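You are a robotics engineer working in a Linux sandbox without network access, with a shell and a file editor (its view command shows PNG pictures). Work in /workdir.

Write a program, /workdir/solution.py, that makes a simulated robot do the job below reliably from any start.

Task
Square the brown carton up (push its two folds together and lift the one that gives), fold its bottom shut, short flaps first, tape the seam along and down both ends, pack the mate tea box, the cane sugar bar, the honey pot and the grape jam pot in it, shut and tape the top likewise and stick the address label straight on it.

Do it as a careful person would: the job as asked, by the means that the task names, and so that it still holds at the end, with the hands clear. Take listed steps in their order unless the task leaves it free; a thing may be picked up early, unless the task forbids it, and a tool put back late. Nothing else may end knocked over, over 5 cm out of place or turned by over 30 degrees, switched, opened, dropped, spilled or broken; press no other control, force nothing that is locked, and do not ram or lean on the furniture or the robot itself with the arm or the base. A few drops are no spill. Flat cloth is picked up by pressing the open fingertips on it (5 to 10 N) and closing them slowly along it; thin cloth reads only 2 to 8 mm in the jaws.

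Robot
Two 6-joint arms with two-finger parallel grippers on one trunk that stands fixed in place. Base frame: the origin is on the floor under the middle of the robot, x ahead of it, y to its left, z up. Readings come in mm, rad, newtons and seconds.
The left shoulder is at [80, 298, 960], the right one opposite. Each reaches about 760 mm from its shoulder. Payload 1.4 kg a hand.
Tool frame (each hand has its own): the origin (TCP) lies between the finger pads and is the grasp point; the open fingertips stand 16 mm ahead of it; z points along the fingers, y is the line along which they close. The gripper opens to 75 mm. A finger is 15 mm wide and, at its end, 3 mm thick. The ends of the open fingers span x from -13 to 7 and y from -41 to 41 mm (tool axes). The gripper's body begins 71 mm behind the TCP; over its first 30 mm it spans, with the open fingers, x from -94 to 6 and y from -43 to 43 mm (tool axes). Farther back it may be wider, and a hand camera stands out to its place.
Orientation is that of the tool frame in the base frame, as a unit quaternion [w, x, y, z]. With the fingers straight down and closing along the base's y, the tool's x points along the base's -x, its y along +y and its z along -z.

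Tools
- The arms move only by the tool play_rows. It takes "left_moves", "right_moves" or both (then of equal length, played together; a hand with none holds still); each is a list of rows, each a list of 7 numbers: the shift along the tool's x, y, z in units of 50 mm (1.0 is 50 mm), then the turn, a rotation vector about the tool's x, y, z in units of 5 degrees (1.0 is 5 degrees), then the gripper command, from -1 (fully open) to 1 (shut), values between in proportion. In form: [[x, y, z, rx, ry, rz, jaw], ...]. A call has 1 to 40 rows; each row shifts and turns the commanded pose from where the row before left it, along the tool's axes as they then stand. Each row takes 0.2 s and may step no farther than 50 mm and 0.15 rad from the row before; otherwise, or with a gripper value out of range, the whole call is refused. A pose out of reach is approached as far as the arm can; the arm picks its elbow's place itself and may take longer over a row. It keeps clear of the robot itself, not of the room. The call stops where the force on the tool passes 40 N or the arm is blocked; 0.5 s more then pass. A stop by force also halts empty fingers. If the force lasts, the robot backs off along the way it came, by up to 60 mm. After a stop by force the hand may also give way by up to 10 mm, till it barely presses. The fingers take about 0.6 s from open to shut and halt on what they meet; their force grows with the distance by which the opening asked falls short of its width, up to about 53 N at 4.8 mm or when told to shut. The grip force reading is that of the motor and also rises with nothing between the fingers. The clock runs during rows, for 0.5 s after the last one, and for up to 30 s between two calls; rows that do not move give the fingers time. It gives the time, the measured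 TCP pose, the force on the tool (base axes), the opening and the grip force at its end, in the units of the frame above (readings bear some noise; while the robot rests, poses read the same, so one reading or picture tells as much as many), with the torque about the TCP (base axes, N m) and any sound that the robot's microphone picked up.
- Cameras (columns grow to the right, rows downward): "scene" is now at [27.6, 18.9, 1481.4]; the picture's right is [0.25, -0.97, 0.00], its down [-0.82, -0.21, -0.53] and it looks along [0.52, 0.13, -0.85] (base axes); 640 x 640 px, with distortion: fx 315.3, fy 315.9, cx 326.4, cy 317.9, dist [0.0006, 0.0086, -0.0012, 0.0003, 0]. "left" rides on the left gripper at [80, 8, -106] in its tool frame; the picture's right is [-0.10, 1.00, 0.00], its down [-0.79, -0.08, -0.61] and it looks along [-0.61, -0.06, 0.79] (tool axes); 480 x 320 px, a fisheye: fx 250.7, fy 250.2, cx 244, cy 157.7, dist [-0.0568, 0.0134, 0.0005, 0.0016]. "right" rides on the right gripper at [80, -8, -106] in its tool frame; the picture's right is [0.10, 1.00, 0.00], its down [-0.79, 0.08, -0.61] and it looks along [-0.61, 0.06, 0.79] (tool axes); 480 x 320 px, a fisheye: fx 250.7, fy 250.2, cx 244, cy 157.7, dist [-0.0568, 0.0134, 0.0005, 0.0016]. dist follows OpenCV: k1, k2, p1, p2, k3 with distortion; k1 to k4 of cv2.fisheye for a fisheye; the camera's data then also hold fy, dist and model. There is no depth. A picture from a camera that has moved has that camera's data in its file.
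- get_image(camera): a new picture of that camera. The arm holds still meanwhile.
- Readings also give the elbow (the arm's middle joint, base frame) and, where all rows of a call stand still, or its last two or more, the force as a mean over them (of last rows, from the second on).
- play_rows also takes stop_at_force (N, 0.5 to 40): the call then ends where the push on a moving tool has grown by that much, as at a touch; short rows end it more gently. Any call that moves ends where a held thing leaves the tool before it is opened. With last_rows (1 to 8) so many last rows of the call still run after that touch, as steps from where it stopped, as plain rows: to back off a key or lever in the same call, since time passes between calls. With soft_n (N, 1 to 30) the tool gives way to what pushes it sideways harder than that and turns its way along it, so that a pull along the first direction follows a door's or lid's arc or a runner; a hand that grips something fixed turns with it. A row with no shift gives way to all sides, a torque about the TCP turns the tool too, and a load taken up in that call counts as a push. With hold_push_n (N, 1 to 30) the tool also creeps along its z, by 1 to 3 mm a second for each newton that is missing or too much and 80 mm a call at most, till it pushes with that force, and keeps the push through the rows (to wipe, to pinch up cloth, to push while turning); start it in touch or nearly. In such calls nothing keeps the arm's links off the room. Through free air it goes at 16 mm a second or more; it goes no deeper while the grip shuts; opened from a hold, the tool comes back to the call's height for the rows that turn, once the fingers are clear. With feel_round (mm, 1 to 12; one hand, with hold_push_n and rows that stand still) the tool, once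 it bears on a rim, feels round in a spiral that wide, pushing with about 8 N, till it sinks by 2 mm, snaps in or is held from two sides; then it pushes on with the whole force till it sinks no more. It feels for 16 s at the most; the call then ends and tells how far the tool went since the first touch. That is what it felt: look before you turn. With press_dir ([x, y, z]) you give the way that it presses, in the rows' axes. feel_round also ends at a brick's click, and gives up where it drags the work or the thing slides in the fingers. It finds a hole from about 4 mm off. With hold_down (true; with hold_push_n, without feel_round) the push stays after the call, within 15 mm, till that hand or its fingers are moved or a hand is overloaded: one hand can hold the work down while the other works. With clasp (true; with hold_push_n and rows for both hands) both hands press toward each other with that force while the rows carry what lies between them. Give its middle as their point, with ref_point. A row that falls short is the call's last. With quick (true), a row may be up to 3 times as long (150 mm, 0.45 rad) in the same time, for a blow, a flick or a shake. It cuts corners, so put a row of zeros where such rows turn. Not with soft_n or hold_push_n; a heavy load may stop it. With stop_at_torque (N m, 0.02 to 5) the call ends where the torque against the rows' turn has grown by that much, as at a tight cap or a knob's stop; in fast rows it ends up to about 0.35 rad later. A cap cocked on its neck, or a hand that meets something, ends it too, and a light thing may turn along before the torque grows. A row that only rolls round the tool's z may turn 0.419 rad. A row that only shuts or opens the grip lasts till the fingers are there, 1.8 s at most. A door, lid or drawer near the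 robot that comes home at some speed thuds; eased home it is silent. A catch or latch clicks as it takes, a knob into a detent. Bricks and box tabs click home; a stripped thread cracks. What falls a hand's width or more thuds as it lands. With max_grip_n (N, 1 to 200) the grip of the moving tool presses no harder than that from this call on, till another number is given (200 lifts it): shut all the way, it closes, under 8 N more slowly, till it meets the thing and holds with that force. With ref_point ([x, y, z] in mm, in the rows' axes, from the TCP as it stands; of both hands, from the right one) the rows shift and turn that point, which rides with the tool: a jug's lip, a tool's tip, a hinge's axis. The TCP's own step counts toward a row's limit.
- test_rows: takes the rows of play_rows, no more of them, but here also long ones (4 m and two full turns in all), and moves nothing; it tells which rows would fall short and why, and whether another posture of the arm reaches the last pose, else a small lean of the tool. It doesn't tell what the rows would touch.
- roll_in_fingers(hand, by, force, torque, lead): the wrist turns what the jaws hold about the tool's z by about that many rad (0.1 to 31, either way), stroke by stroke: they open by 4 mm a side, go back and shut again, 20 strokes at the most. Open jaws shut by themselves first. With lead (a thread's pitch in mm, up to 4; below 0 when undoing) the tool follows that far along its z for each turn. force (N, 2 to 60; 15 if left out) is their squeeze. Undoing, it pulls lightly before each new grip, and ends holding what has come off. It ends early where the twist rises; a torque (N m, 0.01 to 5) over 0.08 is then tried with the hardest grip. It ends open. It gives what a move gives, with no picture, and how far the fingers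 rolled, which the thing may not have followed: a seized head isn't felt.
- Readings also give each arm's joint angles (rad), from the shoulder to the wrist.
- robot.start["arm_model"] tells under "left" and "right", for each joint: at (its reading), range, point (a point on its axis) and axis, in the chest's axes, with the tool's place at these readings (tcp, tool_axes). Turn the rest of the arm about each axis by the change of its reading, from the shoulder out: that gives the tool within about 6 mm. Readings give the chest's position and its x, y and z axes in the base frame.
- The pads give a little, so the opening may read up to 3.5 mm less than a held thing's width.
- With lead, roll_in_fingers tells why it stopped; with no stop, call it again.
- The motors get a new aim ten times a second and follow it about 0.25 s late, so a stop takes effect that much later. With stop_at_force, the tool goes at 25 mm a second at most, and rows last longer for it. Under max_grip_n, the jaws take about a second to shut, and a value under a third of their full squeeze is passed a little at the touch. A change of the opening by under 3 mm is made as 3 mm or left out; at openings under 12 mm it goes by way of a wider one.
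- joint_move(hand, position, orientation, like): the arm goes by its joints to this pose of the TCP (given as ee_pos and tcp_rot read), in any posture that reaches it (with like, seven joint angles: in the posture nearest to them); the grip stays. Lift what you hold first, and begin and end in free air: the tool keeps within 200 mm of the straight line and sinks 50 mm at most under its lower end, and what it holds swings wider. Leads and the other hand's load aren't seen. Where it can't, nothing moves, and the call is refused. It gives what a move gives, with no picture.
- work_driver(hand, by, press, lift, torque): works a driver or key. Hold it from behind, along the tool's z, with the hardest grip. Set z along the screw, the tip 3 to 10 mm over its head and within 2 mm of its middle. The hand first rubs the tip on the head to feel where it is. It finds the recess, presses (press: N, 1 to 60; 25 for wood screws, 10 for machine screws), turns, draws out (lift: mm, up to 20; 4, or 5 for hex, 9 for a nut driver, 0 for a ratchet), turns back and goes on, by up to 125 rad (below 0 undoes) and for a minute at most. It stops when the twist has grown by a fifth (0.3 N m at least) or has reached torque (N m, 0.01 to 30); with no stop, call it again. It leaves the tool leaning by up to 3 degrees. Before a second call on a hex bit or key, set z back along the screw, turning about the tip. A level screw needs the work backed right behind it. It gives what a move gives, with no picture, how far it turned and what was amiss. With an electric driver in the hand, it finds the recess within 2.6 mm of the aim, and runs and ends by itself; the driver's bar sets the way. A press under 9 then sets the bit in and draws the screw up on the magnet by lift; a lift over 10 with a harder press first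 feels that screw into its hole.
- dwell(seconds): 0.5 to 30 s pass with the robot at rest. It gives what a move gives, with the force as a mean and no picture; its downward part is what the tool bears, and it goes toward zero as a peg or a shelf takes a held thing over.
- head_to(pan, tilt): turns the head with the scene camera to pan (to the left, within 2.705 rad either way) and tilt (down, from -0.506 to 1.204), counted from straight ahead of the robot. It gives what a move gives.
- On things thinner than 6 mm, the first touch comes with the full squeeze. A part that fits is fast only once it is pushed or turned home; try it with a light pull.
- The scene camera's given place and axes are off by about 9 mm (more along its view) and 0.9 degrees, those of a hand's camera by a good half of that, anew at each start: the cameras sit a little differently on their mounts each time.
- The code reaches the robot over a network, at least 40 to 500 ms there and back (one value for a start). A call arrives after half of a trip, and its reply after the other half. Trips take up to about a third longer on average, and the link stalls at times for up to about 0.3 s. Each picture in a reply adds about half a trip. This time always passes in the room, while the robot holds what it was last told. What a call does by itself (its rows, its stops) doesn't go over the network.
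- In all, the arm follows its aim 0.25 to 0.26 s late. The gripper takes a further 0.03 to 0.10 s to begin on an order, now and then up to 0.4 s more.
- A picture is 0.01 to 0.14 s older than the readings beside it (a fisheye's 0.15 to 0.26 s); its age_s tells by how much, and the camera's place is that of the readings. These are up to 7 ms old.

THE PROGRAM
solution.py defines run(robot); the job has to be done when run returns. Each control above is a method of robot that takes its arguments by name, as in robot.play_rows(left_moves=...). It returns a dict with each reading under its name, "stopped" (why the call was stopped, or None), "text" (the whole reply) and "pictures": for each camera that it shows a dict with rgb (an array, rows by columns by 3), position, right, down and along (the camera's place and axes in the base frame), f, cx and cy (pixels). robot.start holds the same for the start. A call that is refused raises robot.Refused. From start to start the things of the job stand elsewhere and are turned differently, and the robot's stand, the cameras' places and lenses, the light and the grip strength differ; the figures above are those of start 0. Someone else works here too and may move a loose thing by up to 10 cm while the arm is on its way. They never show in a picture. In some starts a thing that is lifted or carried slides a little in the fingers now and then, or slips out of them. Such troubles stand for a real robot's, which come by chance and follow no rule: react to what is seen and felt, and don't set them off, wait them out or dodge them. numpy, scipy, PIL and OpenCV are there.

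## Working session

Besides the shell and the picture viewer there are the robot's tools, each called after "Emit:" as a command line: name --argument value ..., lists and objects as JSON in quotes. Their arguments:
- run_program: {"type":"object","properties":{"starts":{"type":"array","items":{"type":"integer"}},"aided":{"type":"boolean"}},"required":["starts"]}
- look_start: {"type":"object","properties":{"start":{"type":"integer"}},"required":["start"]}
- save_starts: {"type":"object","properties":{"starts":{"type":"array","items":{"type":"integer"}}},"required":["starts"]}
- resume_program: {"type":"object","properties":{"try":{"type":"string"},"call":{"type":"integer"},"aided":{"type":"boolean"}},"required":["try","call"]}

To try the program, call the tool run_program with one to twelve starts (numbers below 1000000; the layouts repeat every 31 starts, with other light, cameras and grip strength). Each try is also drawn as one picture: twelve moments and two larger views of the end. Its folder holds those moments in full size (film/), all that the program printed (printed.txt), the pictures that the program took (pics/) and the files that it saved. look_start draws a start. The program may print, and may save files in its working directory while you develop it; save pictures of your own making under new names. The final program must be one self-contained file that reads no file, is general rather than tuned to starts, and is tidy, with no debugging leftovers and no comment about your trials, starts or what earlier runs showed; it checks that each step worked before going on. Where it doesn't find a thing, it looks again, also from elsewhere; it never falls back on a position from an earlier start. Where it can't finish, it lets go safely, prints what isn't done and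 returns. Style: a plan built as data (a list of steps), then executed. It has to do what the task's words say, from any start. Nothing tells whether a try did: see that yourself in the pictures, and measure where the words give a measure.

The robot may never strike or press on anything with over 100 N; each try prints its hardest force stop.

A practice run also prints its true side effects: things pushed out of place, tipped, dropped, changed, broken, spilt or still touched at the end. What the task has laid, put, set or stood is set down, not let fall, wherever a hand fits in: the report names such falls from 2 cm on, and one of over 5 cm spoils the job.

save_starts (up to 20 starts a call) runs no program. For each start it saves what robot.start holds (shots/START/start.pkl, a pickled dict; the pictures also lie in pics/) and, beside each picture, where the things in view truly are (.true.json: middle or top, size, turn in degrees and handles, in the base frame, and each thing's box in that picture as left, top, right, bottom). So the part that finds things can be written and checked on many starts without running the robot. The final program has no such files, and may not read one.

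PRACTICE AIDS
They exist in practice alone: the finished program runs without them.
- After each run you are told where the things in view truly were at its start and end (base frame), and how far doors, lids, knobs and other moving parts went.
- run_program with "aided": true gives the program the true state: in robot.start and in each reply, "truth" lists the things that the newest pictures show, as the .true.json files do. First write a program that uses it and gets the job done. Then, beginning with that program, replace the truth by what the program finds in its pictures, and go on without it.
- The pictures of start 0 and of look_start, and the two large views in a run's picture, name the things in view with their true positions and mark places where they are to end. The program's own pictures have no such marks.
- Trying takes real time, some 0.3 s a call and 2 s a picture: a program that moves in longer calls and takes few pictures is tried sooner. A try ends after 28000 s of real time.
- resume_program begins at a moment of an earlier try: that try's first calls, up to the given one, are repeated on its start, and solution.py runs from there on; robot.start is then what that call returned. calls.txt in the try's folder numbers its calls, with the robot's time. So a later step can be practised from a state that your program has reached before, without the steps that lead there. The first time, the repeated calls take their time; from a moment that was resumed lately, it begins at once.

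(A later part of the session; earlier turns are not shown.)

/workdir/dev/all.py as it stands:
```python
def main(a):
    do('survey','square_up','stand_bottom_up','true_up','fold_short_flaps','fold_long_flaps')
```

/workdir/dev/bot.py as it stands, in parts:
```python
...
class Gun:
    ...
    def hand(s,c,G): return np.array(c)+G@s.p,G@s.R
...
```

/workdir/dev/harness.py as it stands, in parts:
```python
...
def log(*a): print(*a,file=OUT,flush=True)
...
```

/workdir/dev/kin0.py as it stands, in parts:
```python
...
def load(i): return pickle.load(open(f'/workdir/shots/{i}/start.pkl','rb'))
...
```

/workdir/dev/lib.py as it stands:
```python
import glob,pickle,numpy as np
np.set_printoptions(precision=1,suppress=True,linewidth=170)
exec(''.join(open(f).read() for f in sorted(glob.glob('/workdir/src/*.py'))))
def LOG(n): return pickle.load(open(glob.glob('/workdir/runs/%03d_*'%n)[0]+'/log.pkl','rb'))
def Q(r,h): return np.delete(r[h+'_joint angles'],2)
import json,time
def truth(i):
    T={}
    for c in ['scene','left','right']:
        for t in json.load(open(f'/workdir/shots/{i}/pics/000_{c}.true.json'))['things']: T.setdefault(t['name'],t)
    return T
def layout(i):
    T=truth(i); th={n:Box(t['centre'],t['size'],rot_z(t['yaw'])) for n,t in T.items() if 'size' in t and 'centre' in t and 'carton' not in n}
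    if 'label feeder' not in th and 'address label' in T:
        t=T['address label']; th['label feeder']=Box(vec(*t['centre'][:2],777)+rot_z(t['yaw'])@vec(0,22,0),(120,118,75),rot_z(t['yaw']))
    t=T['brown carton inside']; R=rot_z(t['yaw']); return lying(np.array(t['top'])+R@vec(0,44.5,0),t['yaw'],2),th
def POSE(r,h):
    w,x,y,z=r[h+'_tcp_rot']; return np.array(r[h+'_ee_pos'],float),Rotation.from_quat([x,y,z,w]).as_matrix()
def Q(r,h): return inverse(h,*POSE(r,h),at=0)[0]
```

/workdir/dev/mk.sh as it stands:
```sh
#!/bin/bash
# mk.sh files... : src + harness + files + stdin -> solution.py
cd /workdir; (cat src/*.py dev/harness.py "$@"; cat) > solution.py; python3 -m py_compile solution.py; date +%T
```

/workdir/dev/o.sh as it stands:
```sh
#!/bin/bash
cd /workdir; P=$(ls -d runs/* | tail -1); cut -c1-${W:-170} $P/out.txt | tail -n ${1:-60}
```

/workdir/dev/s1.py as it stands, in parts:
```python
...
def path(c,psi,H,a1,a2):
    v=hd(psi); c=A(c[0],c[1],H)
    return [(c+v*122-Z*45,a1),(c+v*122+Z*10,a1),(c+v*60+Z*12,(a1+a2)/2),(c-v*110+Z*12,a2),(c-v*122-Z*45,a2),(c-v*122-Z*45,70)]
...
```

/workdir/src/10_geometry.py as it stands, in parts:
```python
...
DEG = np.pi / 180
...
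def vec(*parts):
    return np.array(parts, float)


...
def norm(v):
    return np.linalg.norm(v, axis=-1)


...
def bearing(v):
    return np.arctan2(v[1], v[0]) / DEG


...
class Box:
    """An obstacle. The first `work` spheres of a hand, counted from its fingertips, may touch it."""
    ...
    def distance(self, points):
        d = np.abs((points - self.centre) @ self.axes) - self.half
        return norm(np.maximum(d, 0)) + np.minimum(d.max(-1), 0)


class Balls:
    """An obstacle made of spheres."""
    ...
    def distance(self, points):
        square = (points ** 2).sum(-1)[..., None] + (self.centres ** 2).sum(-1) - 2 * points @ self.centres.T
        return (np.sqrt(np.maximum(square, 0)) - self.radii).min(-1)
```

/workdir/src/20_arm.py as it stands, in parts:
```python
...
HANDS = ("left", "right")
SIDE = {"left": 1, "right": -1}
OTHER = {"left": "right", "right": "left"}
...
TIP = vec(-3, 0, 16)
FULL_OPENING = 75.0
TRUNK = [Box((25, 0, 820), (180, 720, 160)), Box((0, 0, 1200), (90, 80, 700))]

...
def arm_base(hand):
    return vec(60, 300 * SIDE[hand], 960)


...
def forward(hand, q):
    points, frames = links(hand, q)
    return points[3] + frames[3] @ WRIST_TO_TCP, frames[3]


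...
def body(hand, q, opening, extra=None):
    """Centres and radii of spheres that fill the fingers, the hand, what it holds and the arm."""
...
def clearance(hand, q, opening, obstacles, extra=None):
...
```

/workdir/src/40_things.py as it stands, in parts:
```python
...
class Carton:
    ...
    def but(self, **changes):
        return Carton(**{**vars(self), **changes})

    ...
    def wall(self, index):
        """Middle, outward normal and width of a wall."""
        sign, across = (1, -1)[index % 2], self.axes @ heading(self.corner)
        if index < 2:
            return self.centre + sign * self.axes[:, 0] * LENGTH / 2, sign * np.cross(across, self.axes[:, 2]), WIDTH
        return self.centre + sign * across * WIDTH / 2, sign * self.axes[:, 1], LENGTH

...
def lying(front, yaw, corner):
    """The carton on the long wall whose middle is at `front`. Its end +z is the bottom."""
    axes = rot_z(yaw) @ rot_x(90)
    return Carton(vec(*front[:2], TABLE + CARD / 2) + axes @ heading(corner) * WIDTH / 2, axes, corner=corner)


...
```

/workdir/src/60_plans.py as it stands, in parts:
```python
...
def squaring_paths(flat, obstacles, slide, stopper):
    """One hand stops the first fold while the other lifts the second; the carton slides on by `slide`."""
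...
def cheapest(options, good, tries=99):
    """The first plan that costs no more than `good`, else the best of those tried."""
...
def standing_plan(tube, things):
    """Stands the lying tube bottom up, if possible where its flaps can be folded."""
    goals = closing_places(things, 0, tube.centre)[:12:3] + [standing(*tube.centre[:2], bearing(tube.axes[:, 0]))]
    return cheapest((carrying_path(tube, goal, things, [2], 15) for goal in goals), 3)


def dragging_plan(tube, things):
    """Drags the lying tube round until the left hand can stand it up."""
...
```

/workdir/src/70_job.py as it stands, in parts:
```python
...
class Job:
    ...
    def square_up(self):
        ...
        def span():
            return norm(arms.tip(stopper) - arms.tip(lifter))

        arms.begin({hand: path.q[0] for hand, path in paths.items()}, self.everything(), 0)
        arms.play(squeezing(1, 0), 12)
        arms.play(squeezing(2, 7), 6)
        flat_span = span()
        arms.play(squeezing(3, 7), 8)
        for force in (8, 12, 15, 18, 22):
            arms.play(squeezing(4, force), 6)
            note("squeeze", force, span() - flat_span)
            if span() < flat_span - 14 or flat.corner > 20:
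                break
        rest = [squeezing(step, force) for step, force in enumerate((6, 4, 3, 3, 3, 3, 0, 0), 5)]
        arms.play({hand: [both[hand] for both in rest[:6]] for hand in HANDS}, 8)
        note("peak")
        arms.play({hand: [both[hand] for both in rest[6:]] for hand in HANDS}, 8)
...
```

Emit:
run_program --starts '[0]' --aided true

```text
start 0: the program ran to its end; ended at 142 s after 523 calls; force stops 0; side effects: none; picture: runs/056_start0/film.png
truly, at the start (base frame, mm): mate tea box middle [347.0, 433.0, 761.0], turned -77.0 degrees; brown carton inside top [416.0, 163.0, 818.0], turned -98.0 degrees; cane sugar bar middle [457.0, 488.0, 758.0], turned -33.0 degrees; honey pot middle [359.0, -201.0, 763.0], turned 124.0 degrees; grape jam pot middle [531.0, -196.0, 763.0], turned -28.0 degrees; address label middle [633.0, 322.0, 815.0], turned -121.0 degrees; brown carton back bottom flap middle [352.0, 20.0, 751.0], turned to 0.0 degrees (shut 90.0, open 0.0); brown carton back wall middle [440.0, 8.0, 751.0], turned to 178.0 degrees (shut 90.0, open 0.0); brown carton left bottom flap middle [381.0, 203.0, 748.0], turned to 0.0 degrees (shut 90.0, open 0.0); brown carton front bottom flap middle [373.0, 169.0, 742.0], turned to 0.0 degrees (shut 90.0, open 0.0); brown carton left wall middle [465.0, 192.0, 748.0], turned to 2.0 degrees (shut 90.0, open 0.0); brown carton back top flap middle [528.0, -4.0, 751.0], turned to 0.0 degrees (shut 90.0, open 0.0); brown carton left top flap middle [550.0, 180.0, 748.0], turned to 0.0 degrees (shut 90.0, open 0.0); brown carton front top flap middle [549.0, 145.0, 742.0], turned to 0.0 degrees (shut 90.0, open 0.0); label feeder middle [655.0, 308.0, 777.0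], turned -121.0 degrees
truly, at the end (base frame, mm): mate tea box middle [347.0, 433.0, 761.0], turned -77.0 degrees; brown carton inside top [416.0, 163.0, 818.0], turned -98.0 degrees; cane sugar bar middle [457.0, 488.0, 758.0], turned -33.0 degrees; honey pot middle [359.0, -201.0, 763.0], turned 124.0 degrees; grape jam pot middle [531.0, -196.0, 763.0], turned -28.0 degrees; address label middle [633.0, 322.0, 815.0], turned -121.0 degrees; red tape gun middle [503.0, -366.0, 769.0], turned 2.0 degrees; brown carton left bottom flap middle [381.0, 203.0, 748.0], turned to 0.0 degrees (shut 90.0, open 0.0); brown carton front bottom flap middle [373.0, 169.0, 742.0], turned to 0.0 degrees (shut 90.0, open 0.0); brown carton left wall middle [465.0, 192.0, 748.0], turned to 2.0 degrees (shut 90.0, open 0.0)
truly, parts that move: brown carton back bottom flap turns from 90 (shut) to 0 (open) degrees: 0 at the start, 0 to 0 on the way, 0 at the end; brown carton back wall turns from 90 (shut) to 0 (open) degrees: 178 at the start, 178 to 178 on the way, 178 at the end; brown carton left bottom flap turns from 90 (shut) to 0 (open) degrees: 0 at the start, 0 to 0 on the way, 0 at the end; brown carton front bottom flap turns from 90 (shut) to 0 (open) degrees: 0 at the start, 0 to 0 on the way, 0 at the end; brown carton left wall turns from 90 (shut) to 0 (open) degrees: 2 at the start, 2 to 2 on the way, 2 at the end; brown carton back top flap turns from 90 (shut) to 0 (open) degrees: 0 at the start, 0 to 0 on the way, 0 at the end; brown carton left top flap turns from 90 (shut) to 0 (open) degrees: 0 at the start, 0 to 0 on the way, 0 at the end; brown carton front top flap turns from 90 (shut) to 0 (open) degrees: 0 at the start, 0 to 0 on the way, 0 at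 the end
```

```bash
cd /workdir; W=500 dev/o.sh 20
```

```text
== #3 survey done t=5 cpu 0
every row is in reach
every row is in reach
left hand would fall short: row 39, 40 (row 39: the arm would meet the robot's body; short by 3.0 mm and 0.0 rad; no clear posture reaches the last pose from here)
every row is in reach
right hand would fall short: row 35, 36, 37, 38, 39, 40 (row 35: the arm would meet the robot's body; short by 6.0 mm and 0.017 rad; no clear posture reaches the last pose from here)
right hand would fall short: row 35, 36, 37, 38, 39, 40 (row 35: the arm would meet the robot's body; short by 5.0 mm and 0.017 rad; no clear posture reaches the last pose from here)
every row is in reach
right hand would fall short: row 36, 37, 38, 39, 40 (row 36: the arm would meet the robot's body; short by 5.0 mm and 0.052 rad; no clear posture reaches the last pose from here)
```

```bash
cd /workdir; cat > /tmp/a.py <<'E'
import sys; sys.path.insert(0,'/workdir/dev')
from lib import *
import re,collections
D=pickle.load(open(glob.glob('/workdir/runs/056_*')[0]+'/body.pkl','rb'))
c=collections.Counter(); B=[];OK=[]
for d in D:
    m=re.search(r"\(row (\d+): ([^;]*);",d['text'])
    c[m.group(2) if m else 'ok']+=1
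    if m and 'body' in m.group(2):
        k=int(m.group(1))-1; B.append((d['hand'],d['path'][k])); OK+=[(d['hand'],q) for q in d['path'][max(0,k-6):k]]
    elif not m: OK+=[(d['hand'],q) for q in d['path'][30:]]
print(c)
pickle.dump((B,OK),open('/tmp/bo.pkl','wb'))
g=np.array([clearance(h,q,75,[]) for h,q in B]); print(np.percentile(g,[0,10,25,50,75,90,100]))
g2=np.array([clearance(h,q,75,[]) for h,q in OK]); print(np.percentile(g2,[0,1,10,25,50,75,90,100]))
for (h,q),x in sorted(zip(B,g),key=lambda t:-t[1])[:40]:
    cen,r=body(h,q,75); dd=np.array([p.distance(cen)-r for p in TRUNK])[:,:-2]; i,j=np.unravel_index(dd.argmin(),dd.shape)
    print(h[0],round(x),i,j-len(r),cen[j].round(),(q/DEG).round(),forward(h,q)[0].round())
E
python3 /tmp/a.py
```

```text
Counter({"the arm would meet the robot's body": 329, 'ok': 167, 'the arm would meet the other arm': 24})
[-73.5 -39.8  -3.7  18.7  36.7  44.7 100.5]
[-66.4 -45.6  -1.4  23.8  50.5  75.8  97.8 145.1]
r 100 0 -42 [ 201. -284.  963.] [ 18. -45. 136.  66. -26.   8.] [ 203. -324.  975.]
r 93 0 -42 [ 213. -268.  918.] [ -1. -24. 137.  57.  -1.  -6.] [ 218. -309.  915.]
r 89 0 -11 [  81. -263. 1009.] [ 42. -44. 138.  57. -27.  18.] [ 221. -241.  971.]
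l 74 0 -48 [ 31. 437. 844.] [ 88.  22. 123.  65.  -0.  -5.] [ 70. 448. 852.]
l 67 0 -48 [ 78. 430. 833.] [ 78.  20. 127.  58.   3. -38.] [113. 452. 832.]
l 63 0 -42 [180. 381. 912.] [ 23. -24. 138.  62.  -8.  14.] [187. 340. 913.]
l 60 0 -28 [ 189. -167.  851.] [-66.  49.  93.   2. -19.  72.] [ 268. -208.  770.]
l 60 0 -11 [127. 287. 979.] [-10. -17. 141.  46.  -4.   1.] [233. 259. 880.]
l 59 0 -32 [184. 383. 886.] [ 44.  41. 119.  77. -28. -34.] [225. 323. 867.]
r 58 0 -47 [ 163. -399.  825.] [-42.   8. 135.  50.   9.   5.] [ 195. -378.  841.]
l 57 0 -48 [139. 366. 955.] [ 21. -46. 134.  77.  -4.   5.] [149. 328. 969.]
l 57 0 -30 [152. 312. 960.] [ 13. -63. 151.  54.  -5. -52.] [218. 284. 943.]
l 54 0 -48 [163. 313. 933.] [ 21. -59. 143.  67. -12. -28.] [182. 288. 959.]
r 54 0 -48 [ 173. -363.  834.] [-46.  33. 121.  65.  15. -48.] [ 173. -401.  819.]
l 54 0 -28 [183. -92. 833.] [-61.  47. 116. -40. -56. 107.] [ 212. -209.  827.]
l 54 0 -28 [183. -11. 846.] [-66.  28. 121.  22.  23.  63.] [287.  31. 804.]
r 53 0 -34 [ 125. -258.  967.] [ 69. -39. 147.  71. -32. -65.] [ 207. -257.  954.]
r 53 0 -48 [  92. -239.  957.] [ 57. -48. 133.  80.   1. -37.] [ 130. -236.  975.]
l 53 0 -47 [147. 407. 864.] [ 75.  11. 130.  61. -14.  28.] [119. 436. 859.]
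l 53 0 -28 [182. 183. 887.] [-32.  -1. 149.  33.   5.  78.] [245. 253. 812.]
r 53 0 -29 [ 181. -345.  911.] [ -4. -10. 144.  51.  -1.  22.] [ 192. -297.  857.]
r 51 0 -33 [ 180. -272.  827.] [-21.  28. 148.  30.  42.  75.] [ 237. -215.  806.]
l 48 0 -48 [167. 271. 803.] [  4.  55. 113.  73.   0. -78.] [197. 268. 775.]
r 48 0 -47 [166. -79. 853.] [43. 39. 99. 71. 32. 35.] [179. -41. 863.]
r 48 0 -30 [ 173. -381.  901.] [-47.   2. 139.  49.  12. -50.] [ 170. -416.  838.]
r 47 0 -48 [ 166. -176.  846.] [ 38.  37. 109.  81.  -7.  23.] [ 190. -202.  867.]
r 47 0 -11 [117.   6. 967.] [ 56.  28. 107.  51.  12.  62.] [177.  -2. 833.]
r 47 0 -33 [ 175. -370.  886.] [-54.  -6. 150.  40.  34.  69.] [ 255. -353.  872.]
l 47 0 -28 [176.  89. 879.] [-54.   1. 150.   4.   6.  80.] [281. 103. 824.]
l 47 0 -36 [156. 303. 938.] [ 20. -51. 148.  62. -20. -27.] [191. 266. 936.]
l 46 0 -48 [165. -28. 859.] [-45.  13. 141. -10. -44. -86.] [190. -41. 889.]
r 45 0 -47 [ 164. -208.  827.] [-15.  33. 138.  50.  47.  19.] [ 202. -201.  843.]
l 45 0 -29 [167. 387. 870.] [ 64.  17. 141.  43. -34.  60.] [177. 400. 799.]
r 45 0 -47 [ 163. -316.  795.] [-27.  53. 116.  67.  20.  12.] [ 201. -299.  800.]
r 45 0 -30 [ 174. -117.  857.] [ 56.  31. 116.  64. -23.  10.] [ 213. -177.  840.]
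r 44 0 -29 [173.  93. 910.] [ 67.  45.  70.  67.   3. 100.] [191. 139. 856.]
l 44 0 -28 [173.   1. 851.] [-66.  33. 112.  32.   9.  98.] [272. -11. 785.]
l 44 0 -33 [173.  95. 871.] [-61.  26. 116.  59.  18.  35.] [234. 144. 845.]
r 44 0 -26 [173. -53. 860.] [ 66.  33. 113.  50. -27. -84.] [281. -84. 817.]
r 44 0 -30 [173.   6. 864.] [ 55.  28. 115.  27.  25. -19.] [204.  11. 799.]
```

```bash
cd /workdir; cat > /tmp/a.py <<'E'
import sys; sys.path.insert(0,'/workdir/dev')
from lib import *
import re
from scipy.optimize import minimize,differential_evolution
B,OK=pickle.load(open('/tmp/bo.pkl','rb'))
def bb(S):
    o=[body(h,q,75) for h,q in S]; c=np.array([x[0] for x in o]); s=np.array([SIDE[h] for h,q in S]); c[:,:,1]*=s[:,None]; return c,o[0][1]
cb,r=bb(B); co,_=bb(OK)
def gap(c,p):
    b0=Box((0,0,p[2]-150),(2*p[0],2*p[1],300)); b1=Box((0,0,1200),(2*p[3],2*p[4],700))
    g=np.minimum((b0.distance(c)-r)[:,:-2].min(1),(b1.distance(c)-r)[:,:-2].min(1))
    d=np.min([(norm(c-vec(p[5],300,z))-r)[:,:-6].min(1) for z in (p[6],p[7])],0)-p[8]
    return np.minimum(g,d)
def f(p): return 6*np.maximum(0,gap(cb,p)).mean()+np.maximum(0,-gap(co,p)).mean()
s=differential_evolution(f,[(100,200),(300,450),(850,1000),(20,150),(20,150),(30,120),(880,1000),(950,1150),(60,170)],maxiter=25,popsize=6,seed=0,polish=False)
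print(s.x,s.fun); print(np.percentile(gap(cb,s.x),[0,10,25,50,75,90,97,100]),np.percentile(gap(co,s.x),[0,10,25,50,75,90,100]))
D=pickle.load(open(glob.glob('/workdir/runs/056_*')[0]+'/body.pkl','rb'))
o=[]
for d in D:
    m=re.search(r"\(row (\d+): ([^;]*);",d['text'])
    if m and 'other' in m.group(2):
        q=d['path'][int(m.group(1))-1]; h=d['hand']; o.append(round(clearance(h,q,75,[Balls(*body(OTHER[h],d['other'],75))])))
        cen,rr=body(h,q,75); o[-1]=(round((Balls(*body(OTHER[h],d['other'],75)).distance(cen)-rr).min()),round((norm(cen-arm_base(OTHER[h]))-rr).min()))
print(o)
E
OMP_NUM_THREADS=1 timeout 500 python3 /tmp/a.py
```

```text
[170.  440.3 874.   22.1  22.7  46.1 943.  964.   81.7] 1.992593240268055
[-55.7 -31.7 -20.2 -15.3 -11.2  -6.4  -1.2   6.7] [-43.4  -5.3   5.8  25.5  55.2  85.6 160.8]
[(-22, 96), (-27, 79), (-4, 51), (55, 53), (-40, 65), (8, 92), (-20, 40), (61, 46), (-6, 77), (-42, 39), (-17, 87), (-9, 84), (-17, 67), (-29, 69), (-7, 140), (55, 49), (-15, 77), (-4, 32), (7, 118), (-23, 98), (25, 199), (5, 68), (54, 38), (-3, 128)]
```

```bash
cd /workdir; python3 - <<'E'
import re
p='src/20_arm.py'; s=open(p).read()
s=s.replace("TRUNK = [Box((25, 0, 820), (180, 720, 160)), Box((0, 0, 1200), (90, 80, 700))]",
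"TRUNK = [Box((0, 0, 724), (332, 872, 296)), Box((0, 0, 1200), (70, 70, 700)),\n         Balls(np.array([(46.0, -300, 953), (46, 300, 953)]), vec(85, 85))]")
open(p,'w').write(s)
p='src/70_job.py'; s=open(p).read()
s=s.replace("for force in (8, 12, 15, 18, 22):","for force in (8, 12, 15, 18, 22, 26, 30):")
open(p,'w').write(s)
E
cat > /tmp/b.py <<'E'
import sys; sys.path.insert(0,'/workdir/dev')
from lib import *
for i in range(int(sys.argv[1]),31,2):
    flat,th=layout(i); things=list(th.values()); t=time.time()
    p=cheapest((squaring_paths(flat, things, s, "left") for s in (145,100,50)),2); tube=p[2][-1].but(corner=76)
    tube=lying(tube.wall(3)[0],bearing(tube.axes[:,0]),76)
    s=standing_plan(tube,things); o='%2d sq %.1f stand %.1f %s'%(i,p[0],s[0],s[1].hand[0])
    if s[0]>3.5:
        d=dragging_plan(tube,things); o+=' drag %.1f %s%d'%(d[0],d[1].hand[0],d[2]); s=standing_plan(d[3][-1],things); o+=' stand %.1f %s'%(s[0],s[1].hand[0])
    print(o,s[3][-1].centre.round(),round(bearing(s[3][-1].axes[:,0])),'t%.0f'%(time.time()-t),flush=True)
E
export OMP_NUM_THREADS=1; python3 /tmp/b.py 0 > /tmp/o0 & python3 /tmp/b.py 1 > /tmp/o1; wait; sort -n /tmp/o0 /tmp/o1
```

```text
 0 sq 1.1 stand 203.0 l drag 0.5 r1 stand 0.8 l [480.  20. 868.] -72 t4
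 1 sq 1.5 stand 43.7 l drag 33.9 r1 stand 0.3 l [480. -40. 868.] -72 t3
 2 sq 1.4 stand 62.3 l drag 1.9 l1 stand 3.3 l [480.   0. 868.] -50 t4
 3 sq 1.8 stand 127.0 l drag 2.6 r1 stand 0.8 l [460. -10. 868.] -72 t3
 4 sq 5.2 stand 61.1 l drag 2.4 r1 stand 0.3 l [480. -70. 868.] -72 t6
 5 sq 1.4 stand 32.9 l drag 2.0 l1 stand 3.6 l [460. -10. 868.] -64 t3
 6 sq 1.6 stand 201.0 l drag 2.0 r1 stand 0.7 l [500.  20. 868.] -64 t2
 7 sq 1.2 stand 43.0 l drag 0.8 l1 stand 0.3 l [480. -70. 868.] -72 t4
 8 sq 1.5 stand 0.3 l [440. -70. 868.] -64 t1
 9 sq 1.4 stand 2.3 l [460. -10. 868.] -64 t1
10 sq 2.1 stand 51.1 l drag 0.3 r1 stand 0.4 l [460. -10. 868.] -64 t3
11 sq 3.7 stand 30.4 l drag 0.3 l1 stand 0.4 l [460. -10. 868.] -64 t3
12 sq 3.4 stand 4.9 l drag 0.3 l1 stand 0.4 l [460. -10. 868.] -64 t3
13 sq 847.7 stand 38.6 r drag 36.6 r1 stand 0.3 l [500. -10. 868.] -72 t4
14 sq 1.7 stand 3.7 l drag 0.5 r1 stand 0.8 l [460. -10. 868.] -72 t3
15 sq 1.8 stand 81.0 l drag 1.9 r1 stand 0.2 l [460. -10. 868.] -72 t2
16 sq 1.2 stand 0.4 l [460. -10. 868.] -64 t1
17 sq 2.1 stand 1.1 l [480.  20. 868.] -64 t2
18 sq 1.8 stand 228.6 r drag 3.0 r1 stand 0.9 l [500.  50. 868.] -64 t3
19 sq 1.1 stand 127.1 l drag 0.3 r1 stand 0.4 l [460. -10. 868.] -64 t3
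20 sq 2.4 stand 1.6 l [460. -10. 868.] -64 t2
21 sq 1.7 stand 29.5 l drag 2.0 l1 stand 3.6 l [440. -40. 868.] -64 t2
22 sq 3.3 stand 61.1 l drag 2.4 r1 stand 0.2 l [460. -40. 868.] -64 t4
23 sq 1.5 stand 127.0 l drag 1.7 r1 stand 3.3 l [480.   0. 868.] -50 t2
24 sq 1.1 stand 51.2 l drag 0.3 r1 stand 0.4 l [460. -10. 868.] -64 t3
25 sq 2.4 stand 81.6 l drag 1.4 r0 stand 0.4 l [460. -10. 868.] -72 t5
26 sq 1.4 stand 161.0 l drag 50.0 l1 stand 64.6 l [420.  80. 868.] -72 t3
27 sq 1.2 stand 1.3 l [460. -70. 868.] -72 t2
28 sq 1.4 stand 0.5 l [460. -10. 868.] -64 t1
29 sq 1.3 stand 5.5 l drag 3.1 l1 stand 3.6 l [440. -40. 868.] -64 t3
30 sq 1.3 stand 43.3 l drag 0.4 l1 stand 0.2 l [460. -10. 868.] -72 t4
```

```bash
cd /workdir; dev/mk.sh < dev/all.py; cat > dev/oo.sh <<'E'
#!/bin/bash
# oo.sh nruns [lines] [grep pattern]
cd /workdir; for P in $(ls -d runs/* | tail -n ${1:-1}); do echo "--- $P"; grep -E "${3:-.}" $P/out.txt | cut -c1-${W:-170} | tail -n ${2:-60}; done
E
chmod +x dev/oo.sh
```

```text
08:26:11
```

Emit:
run_program --starts '[0,8]' --aided true

```text
start 0: the program ran to its end; ended at 37 s after 17 calls; force stops 1, the hardest at 40 N; side effects: farm carton back is still touched; farm carton left is still touched; picture: runs/057_start0/film.png
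truly, at the start (base frame, mm): mate tea box middle [347.0, 433.0, 761.0], turned -77.0 degrees; brown carton inside top [416.0, 163.0, 818.0], turned -98.0 degrees; cane sugar bar middle [457.0, 488.0, 758.0], turned -33.0 degrees; honey pot middle [359.0, -201.0, 763.0], turned 124.0 degrees; grape jam pot middle [531.0, -196.0, 763.0], turned -28.0 degrees; address label middle [633.0, 322.0, 815.0], turned -121.0 degrees; brown carton back bottom flap middle [352.0, 20.0, 751.0], turned to 0.0 degrees (shut 90.0, open 0.0); brown carton back wall middle [440.0, 8.0, 751.0], turned to 178.0 degrees (shut 90.0, open 0.0); brown carton left bottom flap middle [381.0, 203.0, 748.0], turned to 0.0 degrees (shut 90.0, open 0.0); brown carton front bottom flap middle [373.0, 169.0, 742.0], turned to 0.0 degrees (shut 90.0, open 0.0); brown carton left wall middle [465.0, 192.0, 748.0], turned to 2.0 degrees (shut 90.0, open 0.0); brown carton back top flap middle [528.0, -4.0, 751.0], turned to 0.0 degrees (shut 90.0, open 0.0); brown carton left top flap middle [550.0, 180.0, 748.0], turned to 0.0 degrees (shut 90.0, open 0.0); brown carton front top flap middle [549.0, 145.0, 742.0], turned to 0.0 degrees (shut 90.0, open 0.0); label feeder middle [655.0, 308.0, 777.0], turned -121.0 degrees
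truly, at the end (base frame, mm): brown carton middle [451.0, 68.0, 743.0], turned -101.0 degrees; mate tea box middle [347.0, 433.0, 761.0], turned -77.0 degrees; brown carton inside top [407.0, 76.0, 820.0], turned -101.0 degrees; cane sugar bar middle [457.0, 488.0, 758.0], turned -33.0 degrees; honey pot middle [359.0, -201.0, 763.0], turned 124.0 degrees; grape jam pot middle [531.0, -196.0, 763.0], turned -28.0 degrees; address label middle [633.0, 322.0, 815.0], turned -121.0 degrees; brown carton left wall middle [472.0, 177.0, 820.0], turned to 89.4 degrees (shut 90.0, open 0.0); brown carton right wall middle [430.0, -42.0, 819.0], turned to 89.4 degrees (shut 90.0, open 0.0); brown carton left bottom flap middle [388.0, 193.0, 820.0], turned to -0.0 degrees (shut 90.0, open 0.0); brown carton left top flap middle [555.0, 162.0, 820.0], turned to 0.0 degrees (shut 90.0, open 0.0); brown carton back wall middle [451.0, 67.0, 896.0], turned to 90.6 degrees (shut 90.0, open 0.0); brown carton right bottom flap middle [347.0, -27.0, 820.0], turned to -0.0 degrees (shut 90.0, open 0.0); brown carton right top flap middle [514.0, -58.0, 819.0], turned to -0.0 degrees (shut 90.0, open 0.0); brown carton back bottom flap middle [364.0, 83.0, 897.0], turned to -0.0 degrees (shut 90.0, open 0.0); brown carton back top flap middle [539.0, 50.0, 896.0], turned to 0.0 degrees (shut 90.0, open 0.0)
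truly, parts that move: brown carton back bottom flap turns from 90 (shut) to 0 (open) degrees: 0 at the start, 0 to 0 on the way, -0 at the end; brown carton back wall turns from 90 (shut) to 0 (open) degrees: 178 at the start, 90.6 to 178 on the way, 90.6 at the end; brown carton left bottom flap turns from 90 (shut) to 0 (open) degrees: 0 at the start, 0 to 0 on the way, -0 at the end; brown carton front bottom flap turns from 90 (shut) to 0 (open) degrees: 0 at the start, 0 to 0.1 on the way, 0.1 at the end; brown carton left wall turns from 90 (shut) to 0 (open) degrees: 2 at the start, 2 to 89.4 on the way, 89.4 at the end; brown carton back top flap turns from 90 (shut) to 0 (open) degrees: 0 at the start, 0 to 0 on the way, 0 at the end; brown carton left top flap turns from 90 (shut) to 0 (open) degrees: 0 at the start, 0 to 0 on the way, 0 at the end; brown carton front top flap turns from 90 (shut) to 0 (open) degrees: 0 at the start, 0 to 0 on the way, 0 at the end
CRASH

start 8: the program ran to its end; ended at 28 s after 17 calls; force stops 0; side effects: farm carton left is still touched; picture: runs/057_start8/film.png
truly, at the start (base frame, mm): brown carton middle [480.0, -55.0, 742.0], turned -90.0 degrees; mate tea box middle [357.0, 211.0, 761.0], turned 78.0 degrees; brown carton inside top [435.0, -55.0, 818.0], turned -90.0 degrees; cane sugar bar middle [467.0, 302.0, 758.0], turned -64.0 degrees; honey pot middle [345.0, -399.0, 763.0], turned 40.0 degrees; grape jam pot middle [521.0, -390.0, 763.0], turned 67.0 degrees; address label middle [565.0, 160.0, 815.0], turned -90.0 degrees; brown carton back bottom flap middle [391.0, -205.0, 751.0], turned to 0.0 degrees (shut 90.0, open 0.0); brown carton back wall middle [480.0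, -205.0, 751.0], turned to 178.0 degrees (shut 90.0, open 0.0); brown carton front bottom flap middle [391.0, -55.0, 742.0], turned to 0.0 degrees (shut 90.0, open 0.0); brown carton left bottom flap middle [395.0, -20.0, 748.0], turned to 0.0 degrees (shut 90.0, open 0.0); brown carton back top flap middle [569.0, -205.0, 751.0], turned to 0.0 degrees (shut 90.0, open 0.0); brown carton left wall middle [480.0, -20.0, 748.0], turned to 2.0 degrees (shut 90.0, open 0.0); brown carton front top flap middle [569.0, -55.0, 742.0], turned to 0.0 degrees (shut 90.0, open 0.0); brown carton left top flap middle [565.0, -20.0, 748.0], turned to 0.0 degrees (shut 90.0, open 0.0); red tape gun middle [503.0, -516.0, 769.0], turned 2.0 degrees
truly, at the end (base frame, mm): brown carton middle [480.0, -60.0, 742.0], turned -91.0 degrees; mate tea box middle [357.0, 211.0, 761.0], turned 78.0 degrees; brown carton inside top [435.0, -59.0, 818.0], turned -91.0 degrees; cane sugar bar middle [467.0, 302.0, 758.0], turned -64.0 degrees; honey pot middle [345.0, -399.0, 763.0], turned 40.0 degrees; grape jam pot middle [521.0, -390.0, 763.0], turned 67.0 degrees; address label middle [565.0, 160.0, 815.0], turned -90.0 degrees; brown carton left wall middle [480.0, -25.0, 748.0], turned to 2.0 degrees (shut 90.0, open 0.0); brown carton left bottom flap middle [395.0, -23.0, 748.0], turned to 0.1 degrees (shut 90.0, open 0.0); brown carton right bottom flap middle [392.0, -243.0, 745.0], turned to 0.3 degrees (shut 90.0, open 0.0); brown carton front bottom flap middle [391.0, -58.0, 742.0], turned to 0.1 degrees (shut 90.0, open 0.0); brown carton back wall middle [477.0, -210.0, 751.0], turned to 178.0 degrees (shut 90.0, open 0.0); brown carton back bottom flap middle [388.0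, -208.0, 751.0], turned to 0.1 degrees (shut 90.0, open 0.0); brown carton left top flap middle [565.0, -26.0, 748.0], turned to 0.1 degrees (shut 90.0, open 0.0); brown carton front top flap middle [568.0, -61.0, 742.0], turned to 0.3 degrees (shut 90.0, open 0.0); label feeder middle [591.0, 160.0, 777.0], turned -90.0 degrees
truly, parts that move: brown carton back bottom flap turns from 90 (shut) to 0 (open) degrees: 0 at the start, 0 to 0.1 on the way, 0.1 at the end; brown carton back wall turns from 90 (shut) to 0 (open) degrees: 178 at the start, 178 to 178 on the way, 178 at the end; brown carton front bottom flap turns from 90 (shut) to 0 (open) degrees: 0 at the start, 0 to 0.1 on the way, 0.1 at the end; brown carton left bottom flap turns from 90 (shut) to 0 (open) degrees: 0 at the start, 0 to 0.1 on the way, 0.1 at the end; brown carton back top flap turns from 90 (shut) to 0 (open) degrees: 0 at the start, 0 to 0.3 on the way, 0.3 at the end; brown carton left wall turns from 90 (shut) to 0 (open) degrees: 2 at the start, 2 to 2 on the way, 2 at the end; brown carton front top flap turns from 90 (shut) to 0 (open) degrees: 0 at the start, 0 to 0.3 on the way, 0.3 at the end; brown carton left top flap turns from 90 (shut) to 0 (open) degrees: 0 at the start, 0 to 0.1 on the way, 0.1 at the end
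CRASH
```

```bash
cd /workdir; W=200 dev/oo.sh 2 45
```

```text
--- runs/057_start0
== #3 survey done t=5 cpu 0
#10 squeeze 8 1.0 C[444  77 779] yaw -100 up [-56  10   0] corner 2 U[0 0 0 0] L[0 0 0 0] l[475 256 740] F[-1 -8 -2] r[ 417 -108  812] F[2 7 1] 
#12 squeeze 12 -1.7 C[445  76 779] yaw -99 up [-57   9   0] corner 2 U[0 0 0 0] L[0 0 0 0] l[474 254 740] F[ -2 -12  -1] r[ 417 -106  812] F[ 2 11  0] 
#14 squeeze 15 -3.3 C[445  76 779] yaw -100 up [-57  10   0] corner 2 U[0 0 0 0] L[0 0 0 0] l[473 253 740] F[ -2 -15  -1] r[ 417 -106  813] F[ 3 14 -1] 
#16 squeeze 18 -14.1 C[446  79 781] yaw -99 up [-57   9   0] corner 29 U[0 0 0 0] L[0 0 0 0] l[473 250 740] F[ -3 -17  -1] r[420 -97 817] F[ 3 15 -3] 
#17 STOP stopped in row 37 (left hand): the force on the tool passed its limit at 40 N (the readings are from after the stop); the commanded pose is now the measured one
^^^^^^^^^^^^^^^^^^^^^^^^^^^^^^^^^^^^^^^^^^^^^^^^^^^^^^^^^^^^
  File "solution.py", line 1081, in do
    n,*arg=n.split(); t=time.process_time(); getattr(JOB,n)(*arg); SPY.calls[-1]['snap']=snap(); log('== #%d'%SPY.n,n,*arg,'done t=%d cpu %d'%(SPY.arms.reply['time_s'],time.process_time()-t))
                                             ~~~~~~~~~~~~~~^^^^^^
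  File "solution.py", line 882, in square_up
    arms.play({hand: [both[hand] for both in rest[:6]] for hand in HANDS}, 8)
    ~~~~~~~~~^^^^^^^^^^^^^^^^^^^^^^^^^^^^^^^^^^^^^^^^^^^^^^^^^^^^^^^^^^^^^^^^
  File "solution.py", line 369, in play
    raise Trouble("an arm was stopped on its way")
<run_path>.Trouble: an arm was stopped on its way
--- runs/057_start8
== #3 survey done t=4 cpu 0
#10 squeeze 8 -1.0 C[ 479 -130  780] yaw -91 up [-57   1   0] corner 2 U[0 0 0 0] L[0 0 0 0] l[452  49 742] F[ 0 -9 -3] r[ 443 -311  810] F[1 5 2] 
#12 squeeze 12 -4.9 C[ 478 -130  781] yaw -91 up [-57   1   0] corner 2 U[0 0 0 0] L[0 0 0 0] l[451  47 743] F[  0 -13  -2] r[ 443 -309  811] F[0 9 0] 
#14 squeeze 15 -6.7 C[ 478 -130  782] yaw -91 up [-57   1   0] corner 2 U[0 0 0 0] L[0 0 0 0] l[451  46 742] F[  0 -16  -2] r[ 442 -307  813] F[ 1 12 -1] 
#16 squeeze 18 -9.2 C[ 478 -130  782] yaw -91 up [-57   1   0] corner 2 U[0 0 0 0] L[0 0 0 0] l[451  45 742] F[  0 -18  -2] r[ 442 -306  813] F[ 0 15 -2] 
#17 STOP stopped in row 5 (left hand): the arm was blocked (hand on something outside); the commanded pose is now the measured one
true_up','fold_short_flaps','fold_long_flaps')
    ~~^^^^^^^^^^^^^^^^^^^^^^^^^^^^^^^^^^^^^^^^^^^^^^^^^^^^^^^^^^^^^^^^^^^^^^^^^^^^^^^^^^^^^^^
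  File "solution.py", line 1081, in do
    n,*arg=n.split(); t=time.process_time(); getattr(JOB,n)(*arg); SPY.calls[-1]['snap']=snap(); log('== #%d'%SPY.n,n,*arg,'done t=%d cpu %d'%(SPY.arms.reply['time_s'],time.process_time()-t))
                                             ~~~~~~~~~~~~~~^^^^^^
  File "solution.py", line 877, in square_up
    arms.play(squeezing(4, force), 6)
    ~~~~~~~~~^^^^^^^^^^^^^^^^^^^^^^^^
  File "solution.py", line 369, in play
    raise Trouble("an arm was stopped on its way")
<run_path>.Trouble: an arm was stopped on its way
```

```bash
cd /workdir; ls runs/057_start0 runs/057_start0/film runs/057_start0/pics; cat runs/057_start0/calls.txt | tail -12 | cut -c1-200; cat dev/show.py; cat dev/s1.py; grep -n "def square" -A40 runs/049*/solution.py 2>/dev/null | head -5; ls runs/049*
```

```text
runs/057_start0:
calls.txt
film
film.png
log.pkl
out.txt
pics
printed.txt
solution.py

runs/057_start0/film:
00_0s.png
01_5s.png
02_5s.png
03_12s.png
04_17s.png
05_22s.png
06_22s.png
07_24s.png
08_26s.png
09_28s.png
10_37s.png
11_37s.png

runs/057_start0/pics:
000_left.json
000_left.png
000_right.json
000_right.png
000_scene.json
000_scene.png
004_scene.json
004_scene.png
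013_scene.json
013_scene.png
015_scene.json
015_scene.png
017_scene.json
017_scene.png
019_scene.json
019_scene.png
6 14.3 s play_rows
7 17.3 s play_rows
8 19.1 s play_rows
9 21.3 s play_rows
10 21.5 s get_image
11 23.9 s play_rows
12 24.2 s get_image
13 26.0 s play_rows
14 26.2 s get_image
15 28.0 s play_rows
16 28.3 s get_image
17 36.9 s play_rows
#!/usr/bin/env python3
"""show.py out cols scale file[:x0,y0,x1,y1] ...   montage"""
import sys,cv2,numpy as np,os
out,cols,sc=sys.argv[1],int(sys.argv[2]),float(sys.argv[3])
ims=[]
for a in sys.argv[4:]:
    f,_,c=a.partition(':'); im=cv2.imread(f)
    if im is None: print('missing',f); continue
    if c:
        x0,y0,x1,y1=map(int,c.split(',')); im=im[y0:y1,x0:x1]
    elif os.environ.get('CROP') and im.shape[0]==im.shape[1]:
        x0,y0,x1,y1=map(int,os.environ['CROP'].split(',')); im=im[y0:y1,x0:x1]
    if os.environ.get('ROT') and ('left' in f or 'right' in f): im=im[::-1,::-1]
    s=sc if sc<20 else sc/im.shape[1]
    im=cv2.resize(im,None,fx=s,fy=s,interpolation=cv2.INTER_CUBIC if s>1 else cv2.INTER_AREA)
    if os.environ.get('G'): im=(255*(im/255.)**float(os.environ['G'])).astype(np.uint8)
    cv2.putText(im,os.path.basename(f)[:-4],(3,14),0,0.5,(0,255,255),1)
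    ims.append(im)
H=max(i.shape[0] for i in ims); W=max(i.shape[1] for i in ims)
rows=(len(ims)+cols-1)//cols
M=np.zeros((H*rows,W*cols,3),np.uint8)
for k,i in enumerate(ims): M[k//cols*H:k//cols*H+i.shape[0],k%cols*W:k%cols*W+i.shape[1]]=i
cv2.imwrite('/workdir/v/'+out+'.png',M); print(M.shape)
exec(open('/workdir/dev/kin.py').read()); exec(open('/workdir/dev/bot.py').read())
from scipy.optimize import differential_evolution as de
def path(c,psi,H,a1,a2):
    v=hd(psi); c=A(c[0],c[1],H)
    return [(c+v*122-Z*45,a1),(c+v*122+Z*10,a1),(c+v*60+Z*12,(a1+a2)/2),(c-v*110+Z*12,a2),(c-v*122-Z*45,a2),(c-v*122-Z*45,70)]
for h in ('right','left'):
 for H in (916,841):
  for a1 in (70,80,90):
    def f(x):
        t,cx,cy,psi,hx=x
        g=Gun(h,A(hx,25.5,-18),tool(2,t))
        return -min(ik(h,*g.hand(p,g.att(psi,al)))[1] for p,al in path((cx,cy),psi,H,a1,35))
    r=de(f,[(-20,50),(400,620),(-250,250),(-180,180),(-230,-190)],seed=1,maxiter=25,popsize=10,polish=False)
    t,cx,cy,psi,hx=r.x; g=Gun(h,A(hx,25.5,-18),tool(2,t))
    print(h,H,a1,round(-r.fun/D,1),r.x,[ (ik(h,*g.hand(p,g.att(psi,al)))[0]/D).round().astype(int).tolist() for p,al in path((cx,cy),psi,H,a1,35)[1:5:3]])
calls.txt
film
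film.png
log.pkl
out.txt
pics
printed.txt
solution.py
```

View /workdir/runs/057_start0/film.png

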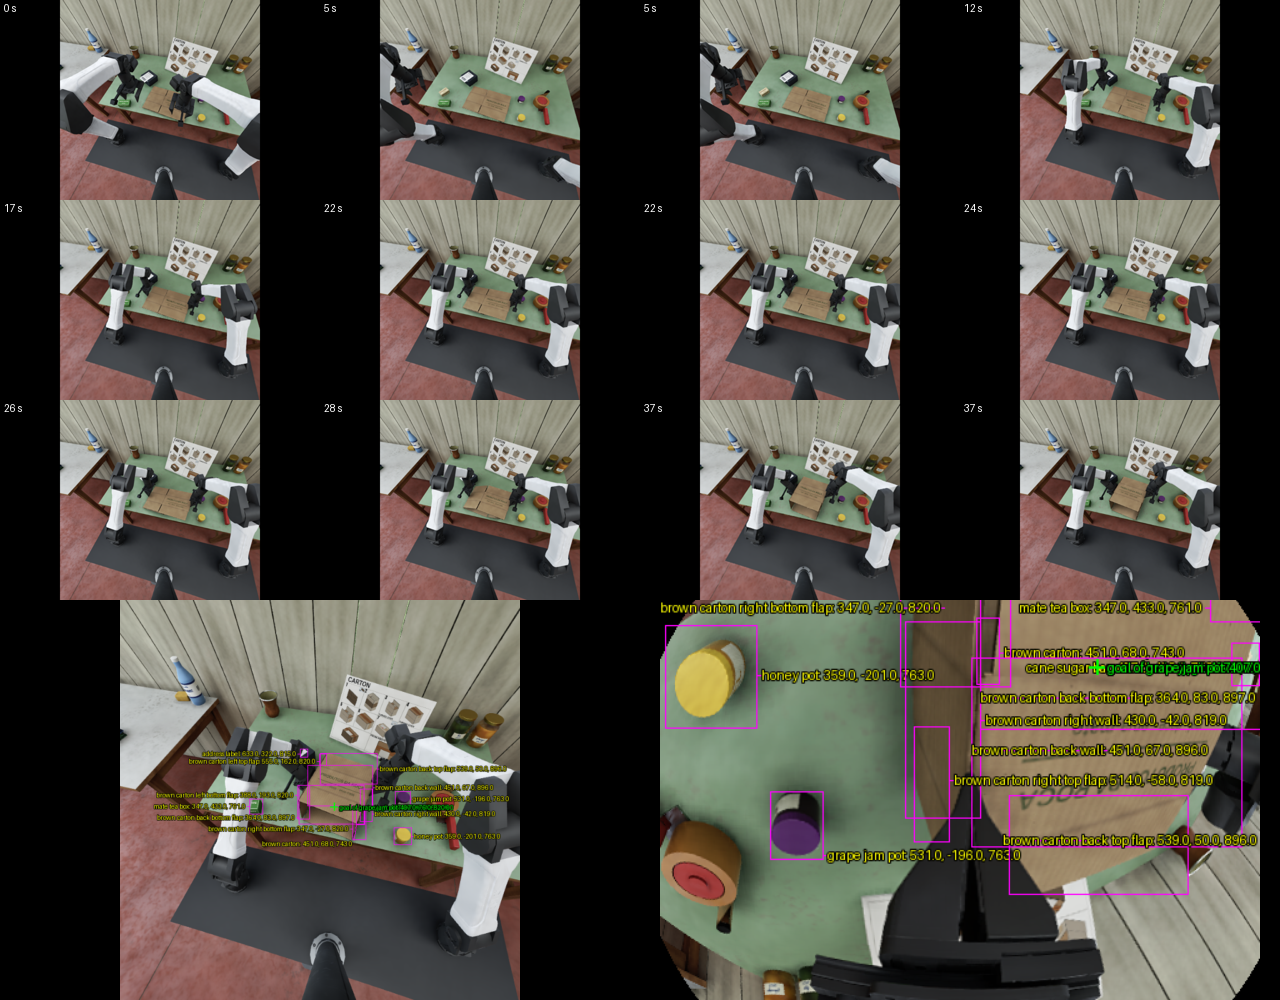

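```bash
cd /workdir; cat >> dev/lib.py <<'E'
def RUN(n,s=None): return pickle.load(open(glob.glob('/workdir/runs/%03d_start%s'%(n,'*' if s is None else s))[0]+'/log.pkl','rb'))['log']
def dump(n,s,first,last,hands=HANDS):
    for e in RUN(n,s):
        if first<=e['n']<=last and e['name']!='get_image':
            r=e['reply']; o='#%d t%.0f'%(e['n'],r['time_s'])
            for h in hands:
                p,R=POSE(r,h); ap,aR=e['aim'][h]
                o+=' | %s tip%s aim%s F%s z%s w%.0f'%(h[0],(p+R@TIP).round().astype(int),(ap+aR@TIP-p-R@TIP).round().astype(int),np.round(r[h+'_ft_force']).astype(int),(R[:,2]*10).round().astype(int),r[h+'_gripper_width'])
            print(o,r.get('heard',''))
E
cat > /tmp/a.py <<'E'
import sys; sys.path.insert(0,'/workdir/dev')
from lib import *
dump(57,0,7,17); print(); dump(57,8,7,17); print(); dump(55,0,7,22)
for i in (0,8):
    flat,th=layout(i); things=list(th.values())
    c,paths,states=cheapest((squaring_paths(flat, things, s, "left") for s in (145,100,50)),2)
    for h in HANDS: print(h,[ (forward(h,q)[1][:,2]*10).round().astype(int).tolist() for q in paths[h].q],'\n',(forward(h,paths[h].q[3])[1][:,0]*10).round())
E
python3 /tmp/a.py
```

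```text
#7 t17 | l tip[476 266 740] aim[-11 -34  -1] F[-1  6  3] z[  0  -1 -10] w0 | r tip[ 427 -104  748] aim[10 34  4] F[-1 -7  2] z[  0   1 -10] w0 
#8 t19 | l tip[476 264 741] aim[-11 -35  -1] F[3 7 2] z[  0  -1 -10] w0 | r tip[ 422 -105  773] aim[14 36 15] F[-2 -6  0] z[  0   1 -10] w0 
#9 t21 | l tip[475 256 740] aim[-12 -46   0] F[2 9 1] z[  0  -1 -10] w0 | r tip[ 417 -108  812] aim[19 42 13] F[ 0 -7  0] z[  0   1 -10] w0 
#11 t24 | l tip[474 254 740] aim[-18 -66   4] F[ 1 13  1] z[  0  -1 -10] w0 | r tip[ 417 -106  812] aim[24 63 18] F[ -6 -14   2] z[  0   1 -10] w0 
#13 t26 | l tip[473 253 740] aim[-21 -80   7] F[-1 17  2] z[  0  -1 -10] w0 | r tip[ 417 -106  813] aim[27 79 23] F[ -3 -14   2] z[  0   1 -10] w0 
#15 t28 | l tip[473 250 740] aim[-26 -92  10] F[ 2 19  2] z[  0  -1 -10] w0 | r tip[420 -97 817] aim[26 86 25] F[ -3 -15   4] z[  0   1 -10] w0 
#17 t37 | l tip[475 181 745] aim[-23 -58  -8] F[ 1  1 -1] z[ 0 -6 -8] w0 | r tip[434 -51 892] aim[  1  28 -42] F[3 0 1] z[  1   3 -10] w0 

#7 t16 | l tip[451  53 741] aim[  4 -40   1] F[0 7 2] z[  0   0 -10] w0 | r tip[ 447 -314  743] aim[-2 27  1] F[-4 -5  2] z[  0   1 -10] w0 
#8 t17 | l tip[451  52 741] aim[  3 -43   1] F[-5 11  2] z[  0   1 -10] w0 | r tip[ 444 -314  773] aim[ 2 27  7] F[ 3 -5 -2] z[  0   1 -10] w0 
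#9 t20 | l tip[452  49 742] aim[  2 -57   6] F[5 7 4] z[  0  -1 -10] w0 | r tip[ 443 -311  810] aim[ 2 29  7] F[-1 -5 -1] z[  0   1 -10] w0 
#11 t22 | l tip[451  47 743] aim[  3 -81  15] F[6 9 2] z[  0  -1 -10] w0 | r tip[ 443 -309  811] aim[-1 47  7] F[ -1 -11   1] z[  0   1 -10] w0 
#13 t24 | l tip[451  46 742] aim[  4 -98  23] F[ 0 14  3] z[  0  -1 -10] w0 | r tip[ 442 -307  813] aim[-3 61  7] F[ -1 -12   0] z[  0   1 -10] w0 
#15 t25 | l tip[451  45 742] aim[   3 -115   32] F[-5 22  2] z[  0  -1 -10] w0 | r tip[ 442 -306  813] aim[-6 74 10] F[  0 -15   3] z[  0   2 -10] w0 
#17 t28 | l tip[447  57 742] aim[   5 -150   45] F[-1  0  0] z[  0   0 -10] w0 | r tip[ 442 -318  813] aim[-10 105  13] F[0 0 0] z[  0   1 -10] w0 

#7 t18 | l tip[476 270 740] aim[-11 -37  -1] F[1 7 1] z[  0  -1 -10] w0 | r tip[ 427 -101  749] aim[ 9 31  3] F[-1 -6  2] z[  0   1 -10] w0 
#8 t20 | l tip[476 266 740] aim[-11 -37  -1] F[-1  8  3] z[  0  -1 -10] w0 | r tip[ 421 -102  773] aim[15 33 14] F[ 0 -6 -1] z[  0   1 -10] w0 
#9 t22 | l tip[475 257 740] aim[-13 -48   0] F[2 8 1] z[  0  -1 -10] w0 | r tip[ 419 -106  813] aim[17 41 12] F[ 4 -4  0] z[  0   1 -10] w0 
#11 t24 | l tip[475 256 740] aim[-18 -67   4] F[ 0 12  1] z[  0  -1 -10] w0 | r tip[ 419 -105  814] aim[21 61 17] F[  3 -10   1] z[  0   1 -10] w0 
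#13 t26 | l tip[474 255 740] aim[-22 -82   7] F[ 4 16  2] z[  0  -1 -10] w0 | r tip[ 420 -104  816] aim[24 77 20] F[ -1 -15   1] z[  0   1 -10] w0 
#15 t28 | l tip[473 254 740] aim[-26 -96  11] F[ 2 19  2] z[  0  -1 -10] w0 | r tip[ 419 -103  815] aim[27 92 27] F[ -2 -16   2] z[  0   1 -10] w0 
#17 t31 | l tip[473 251 741] aim[ -33 -112   16] F[ 4 22  1] z[  0  -1 -10] w0 | r tip[423 -86 831] aim[25 96 20] F[ -3 -20  10] z[  0   2 -10] w0 
#19 t41 | l tip[470 147 743] aim[-18 -25  -5] F[-1 10  9] z[ 0 -7 -7] w0 | r tip[437 -27 876] aim[ -3  -3 -22] F[-1 -2  4] z[  1   3 -10] w0 
#20 t42 | l tip[468 142 743] aim[-16 -20  -6] F[1 6 2] z[-1 -7 -7] w0 | r tip[436 -22 863] aim[ -1  -1 -12] F[-5 -4  2] z[  0   3 -10] w0 
#22 t47 | l tip[459 150 748] aim[-1  1 -2] F[-1 -1  0] z[-1 -7 -7] w0 | r tip[ 418 -146  886] aim[-1 -1  3] F[1 0 0] z[  0   2 -10] w0 
left [[0, -1, -10], [0, 1, -10], [0, -1, -10], [0, -1, -10], [0, -1, -10], [0, -1, -10], [0, -1, -10], [0, -3, -10], [-1, -5, -8], [-1, -7, -7], [-1, -7, -7], [-1, -7, -7], [-1, -7, -7]] 
 [-10.   1.   0.]
right [[0, 1, -10], [0, 1, -10], [0, 1, -10], [0, 1, -10], [0, 1, -10], [0, 1, -10], [0, 1, -10], [0, 2, -10], [0, 2, -10], [0, 2, -10], [0, 2, -10], [0, 2, -10], [0, 2, -10]] 
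 [-10.   1.   0.]
left [[0, -1, -10], [0, 1, -10], [0, 1, -10], [0, 1, -10], [0, -1, -10], [0, -1, -10], [0, -3, -10], [0, -5, -9], [0, -5, -8], [0, -7, -7], [0, -7, -7], [0, -7, -7], [0, -7, -7]] 
 [-10.  -0.  -0.]
right [[0, 1, -10], [0, 1, -10], [0, 1, -10], [0, 1, -10], [0, 1, -10], [0, 1, -10], [0, 1, -10], [0, 2, -10], [0, 2, -10], [0, 2, -10], [0, 2, -10], [0, 2, -10], [0, 2, -10]] 
 [-10.   0.  -0.]
```

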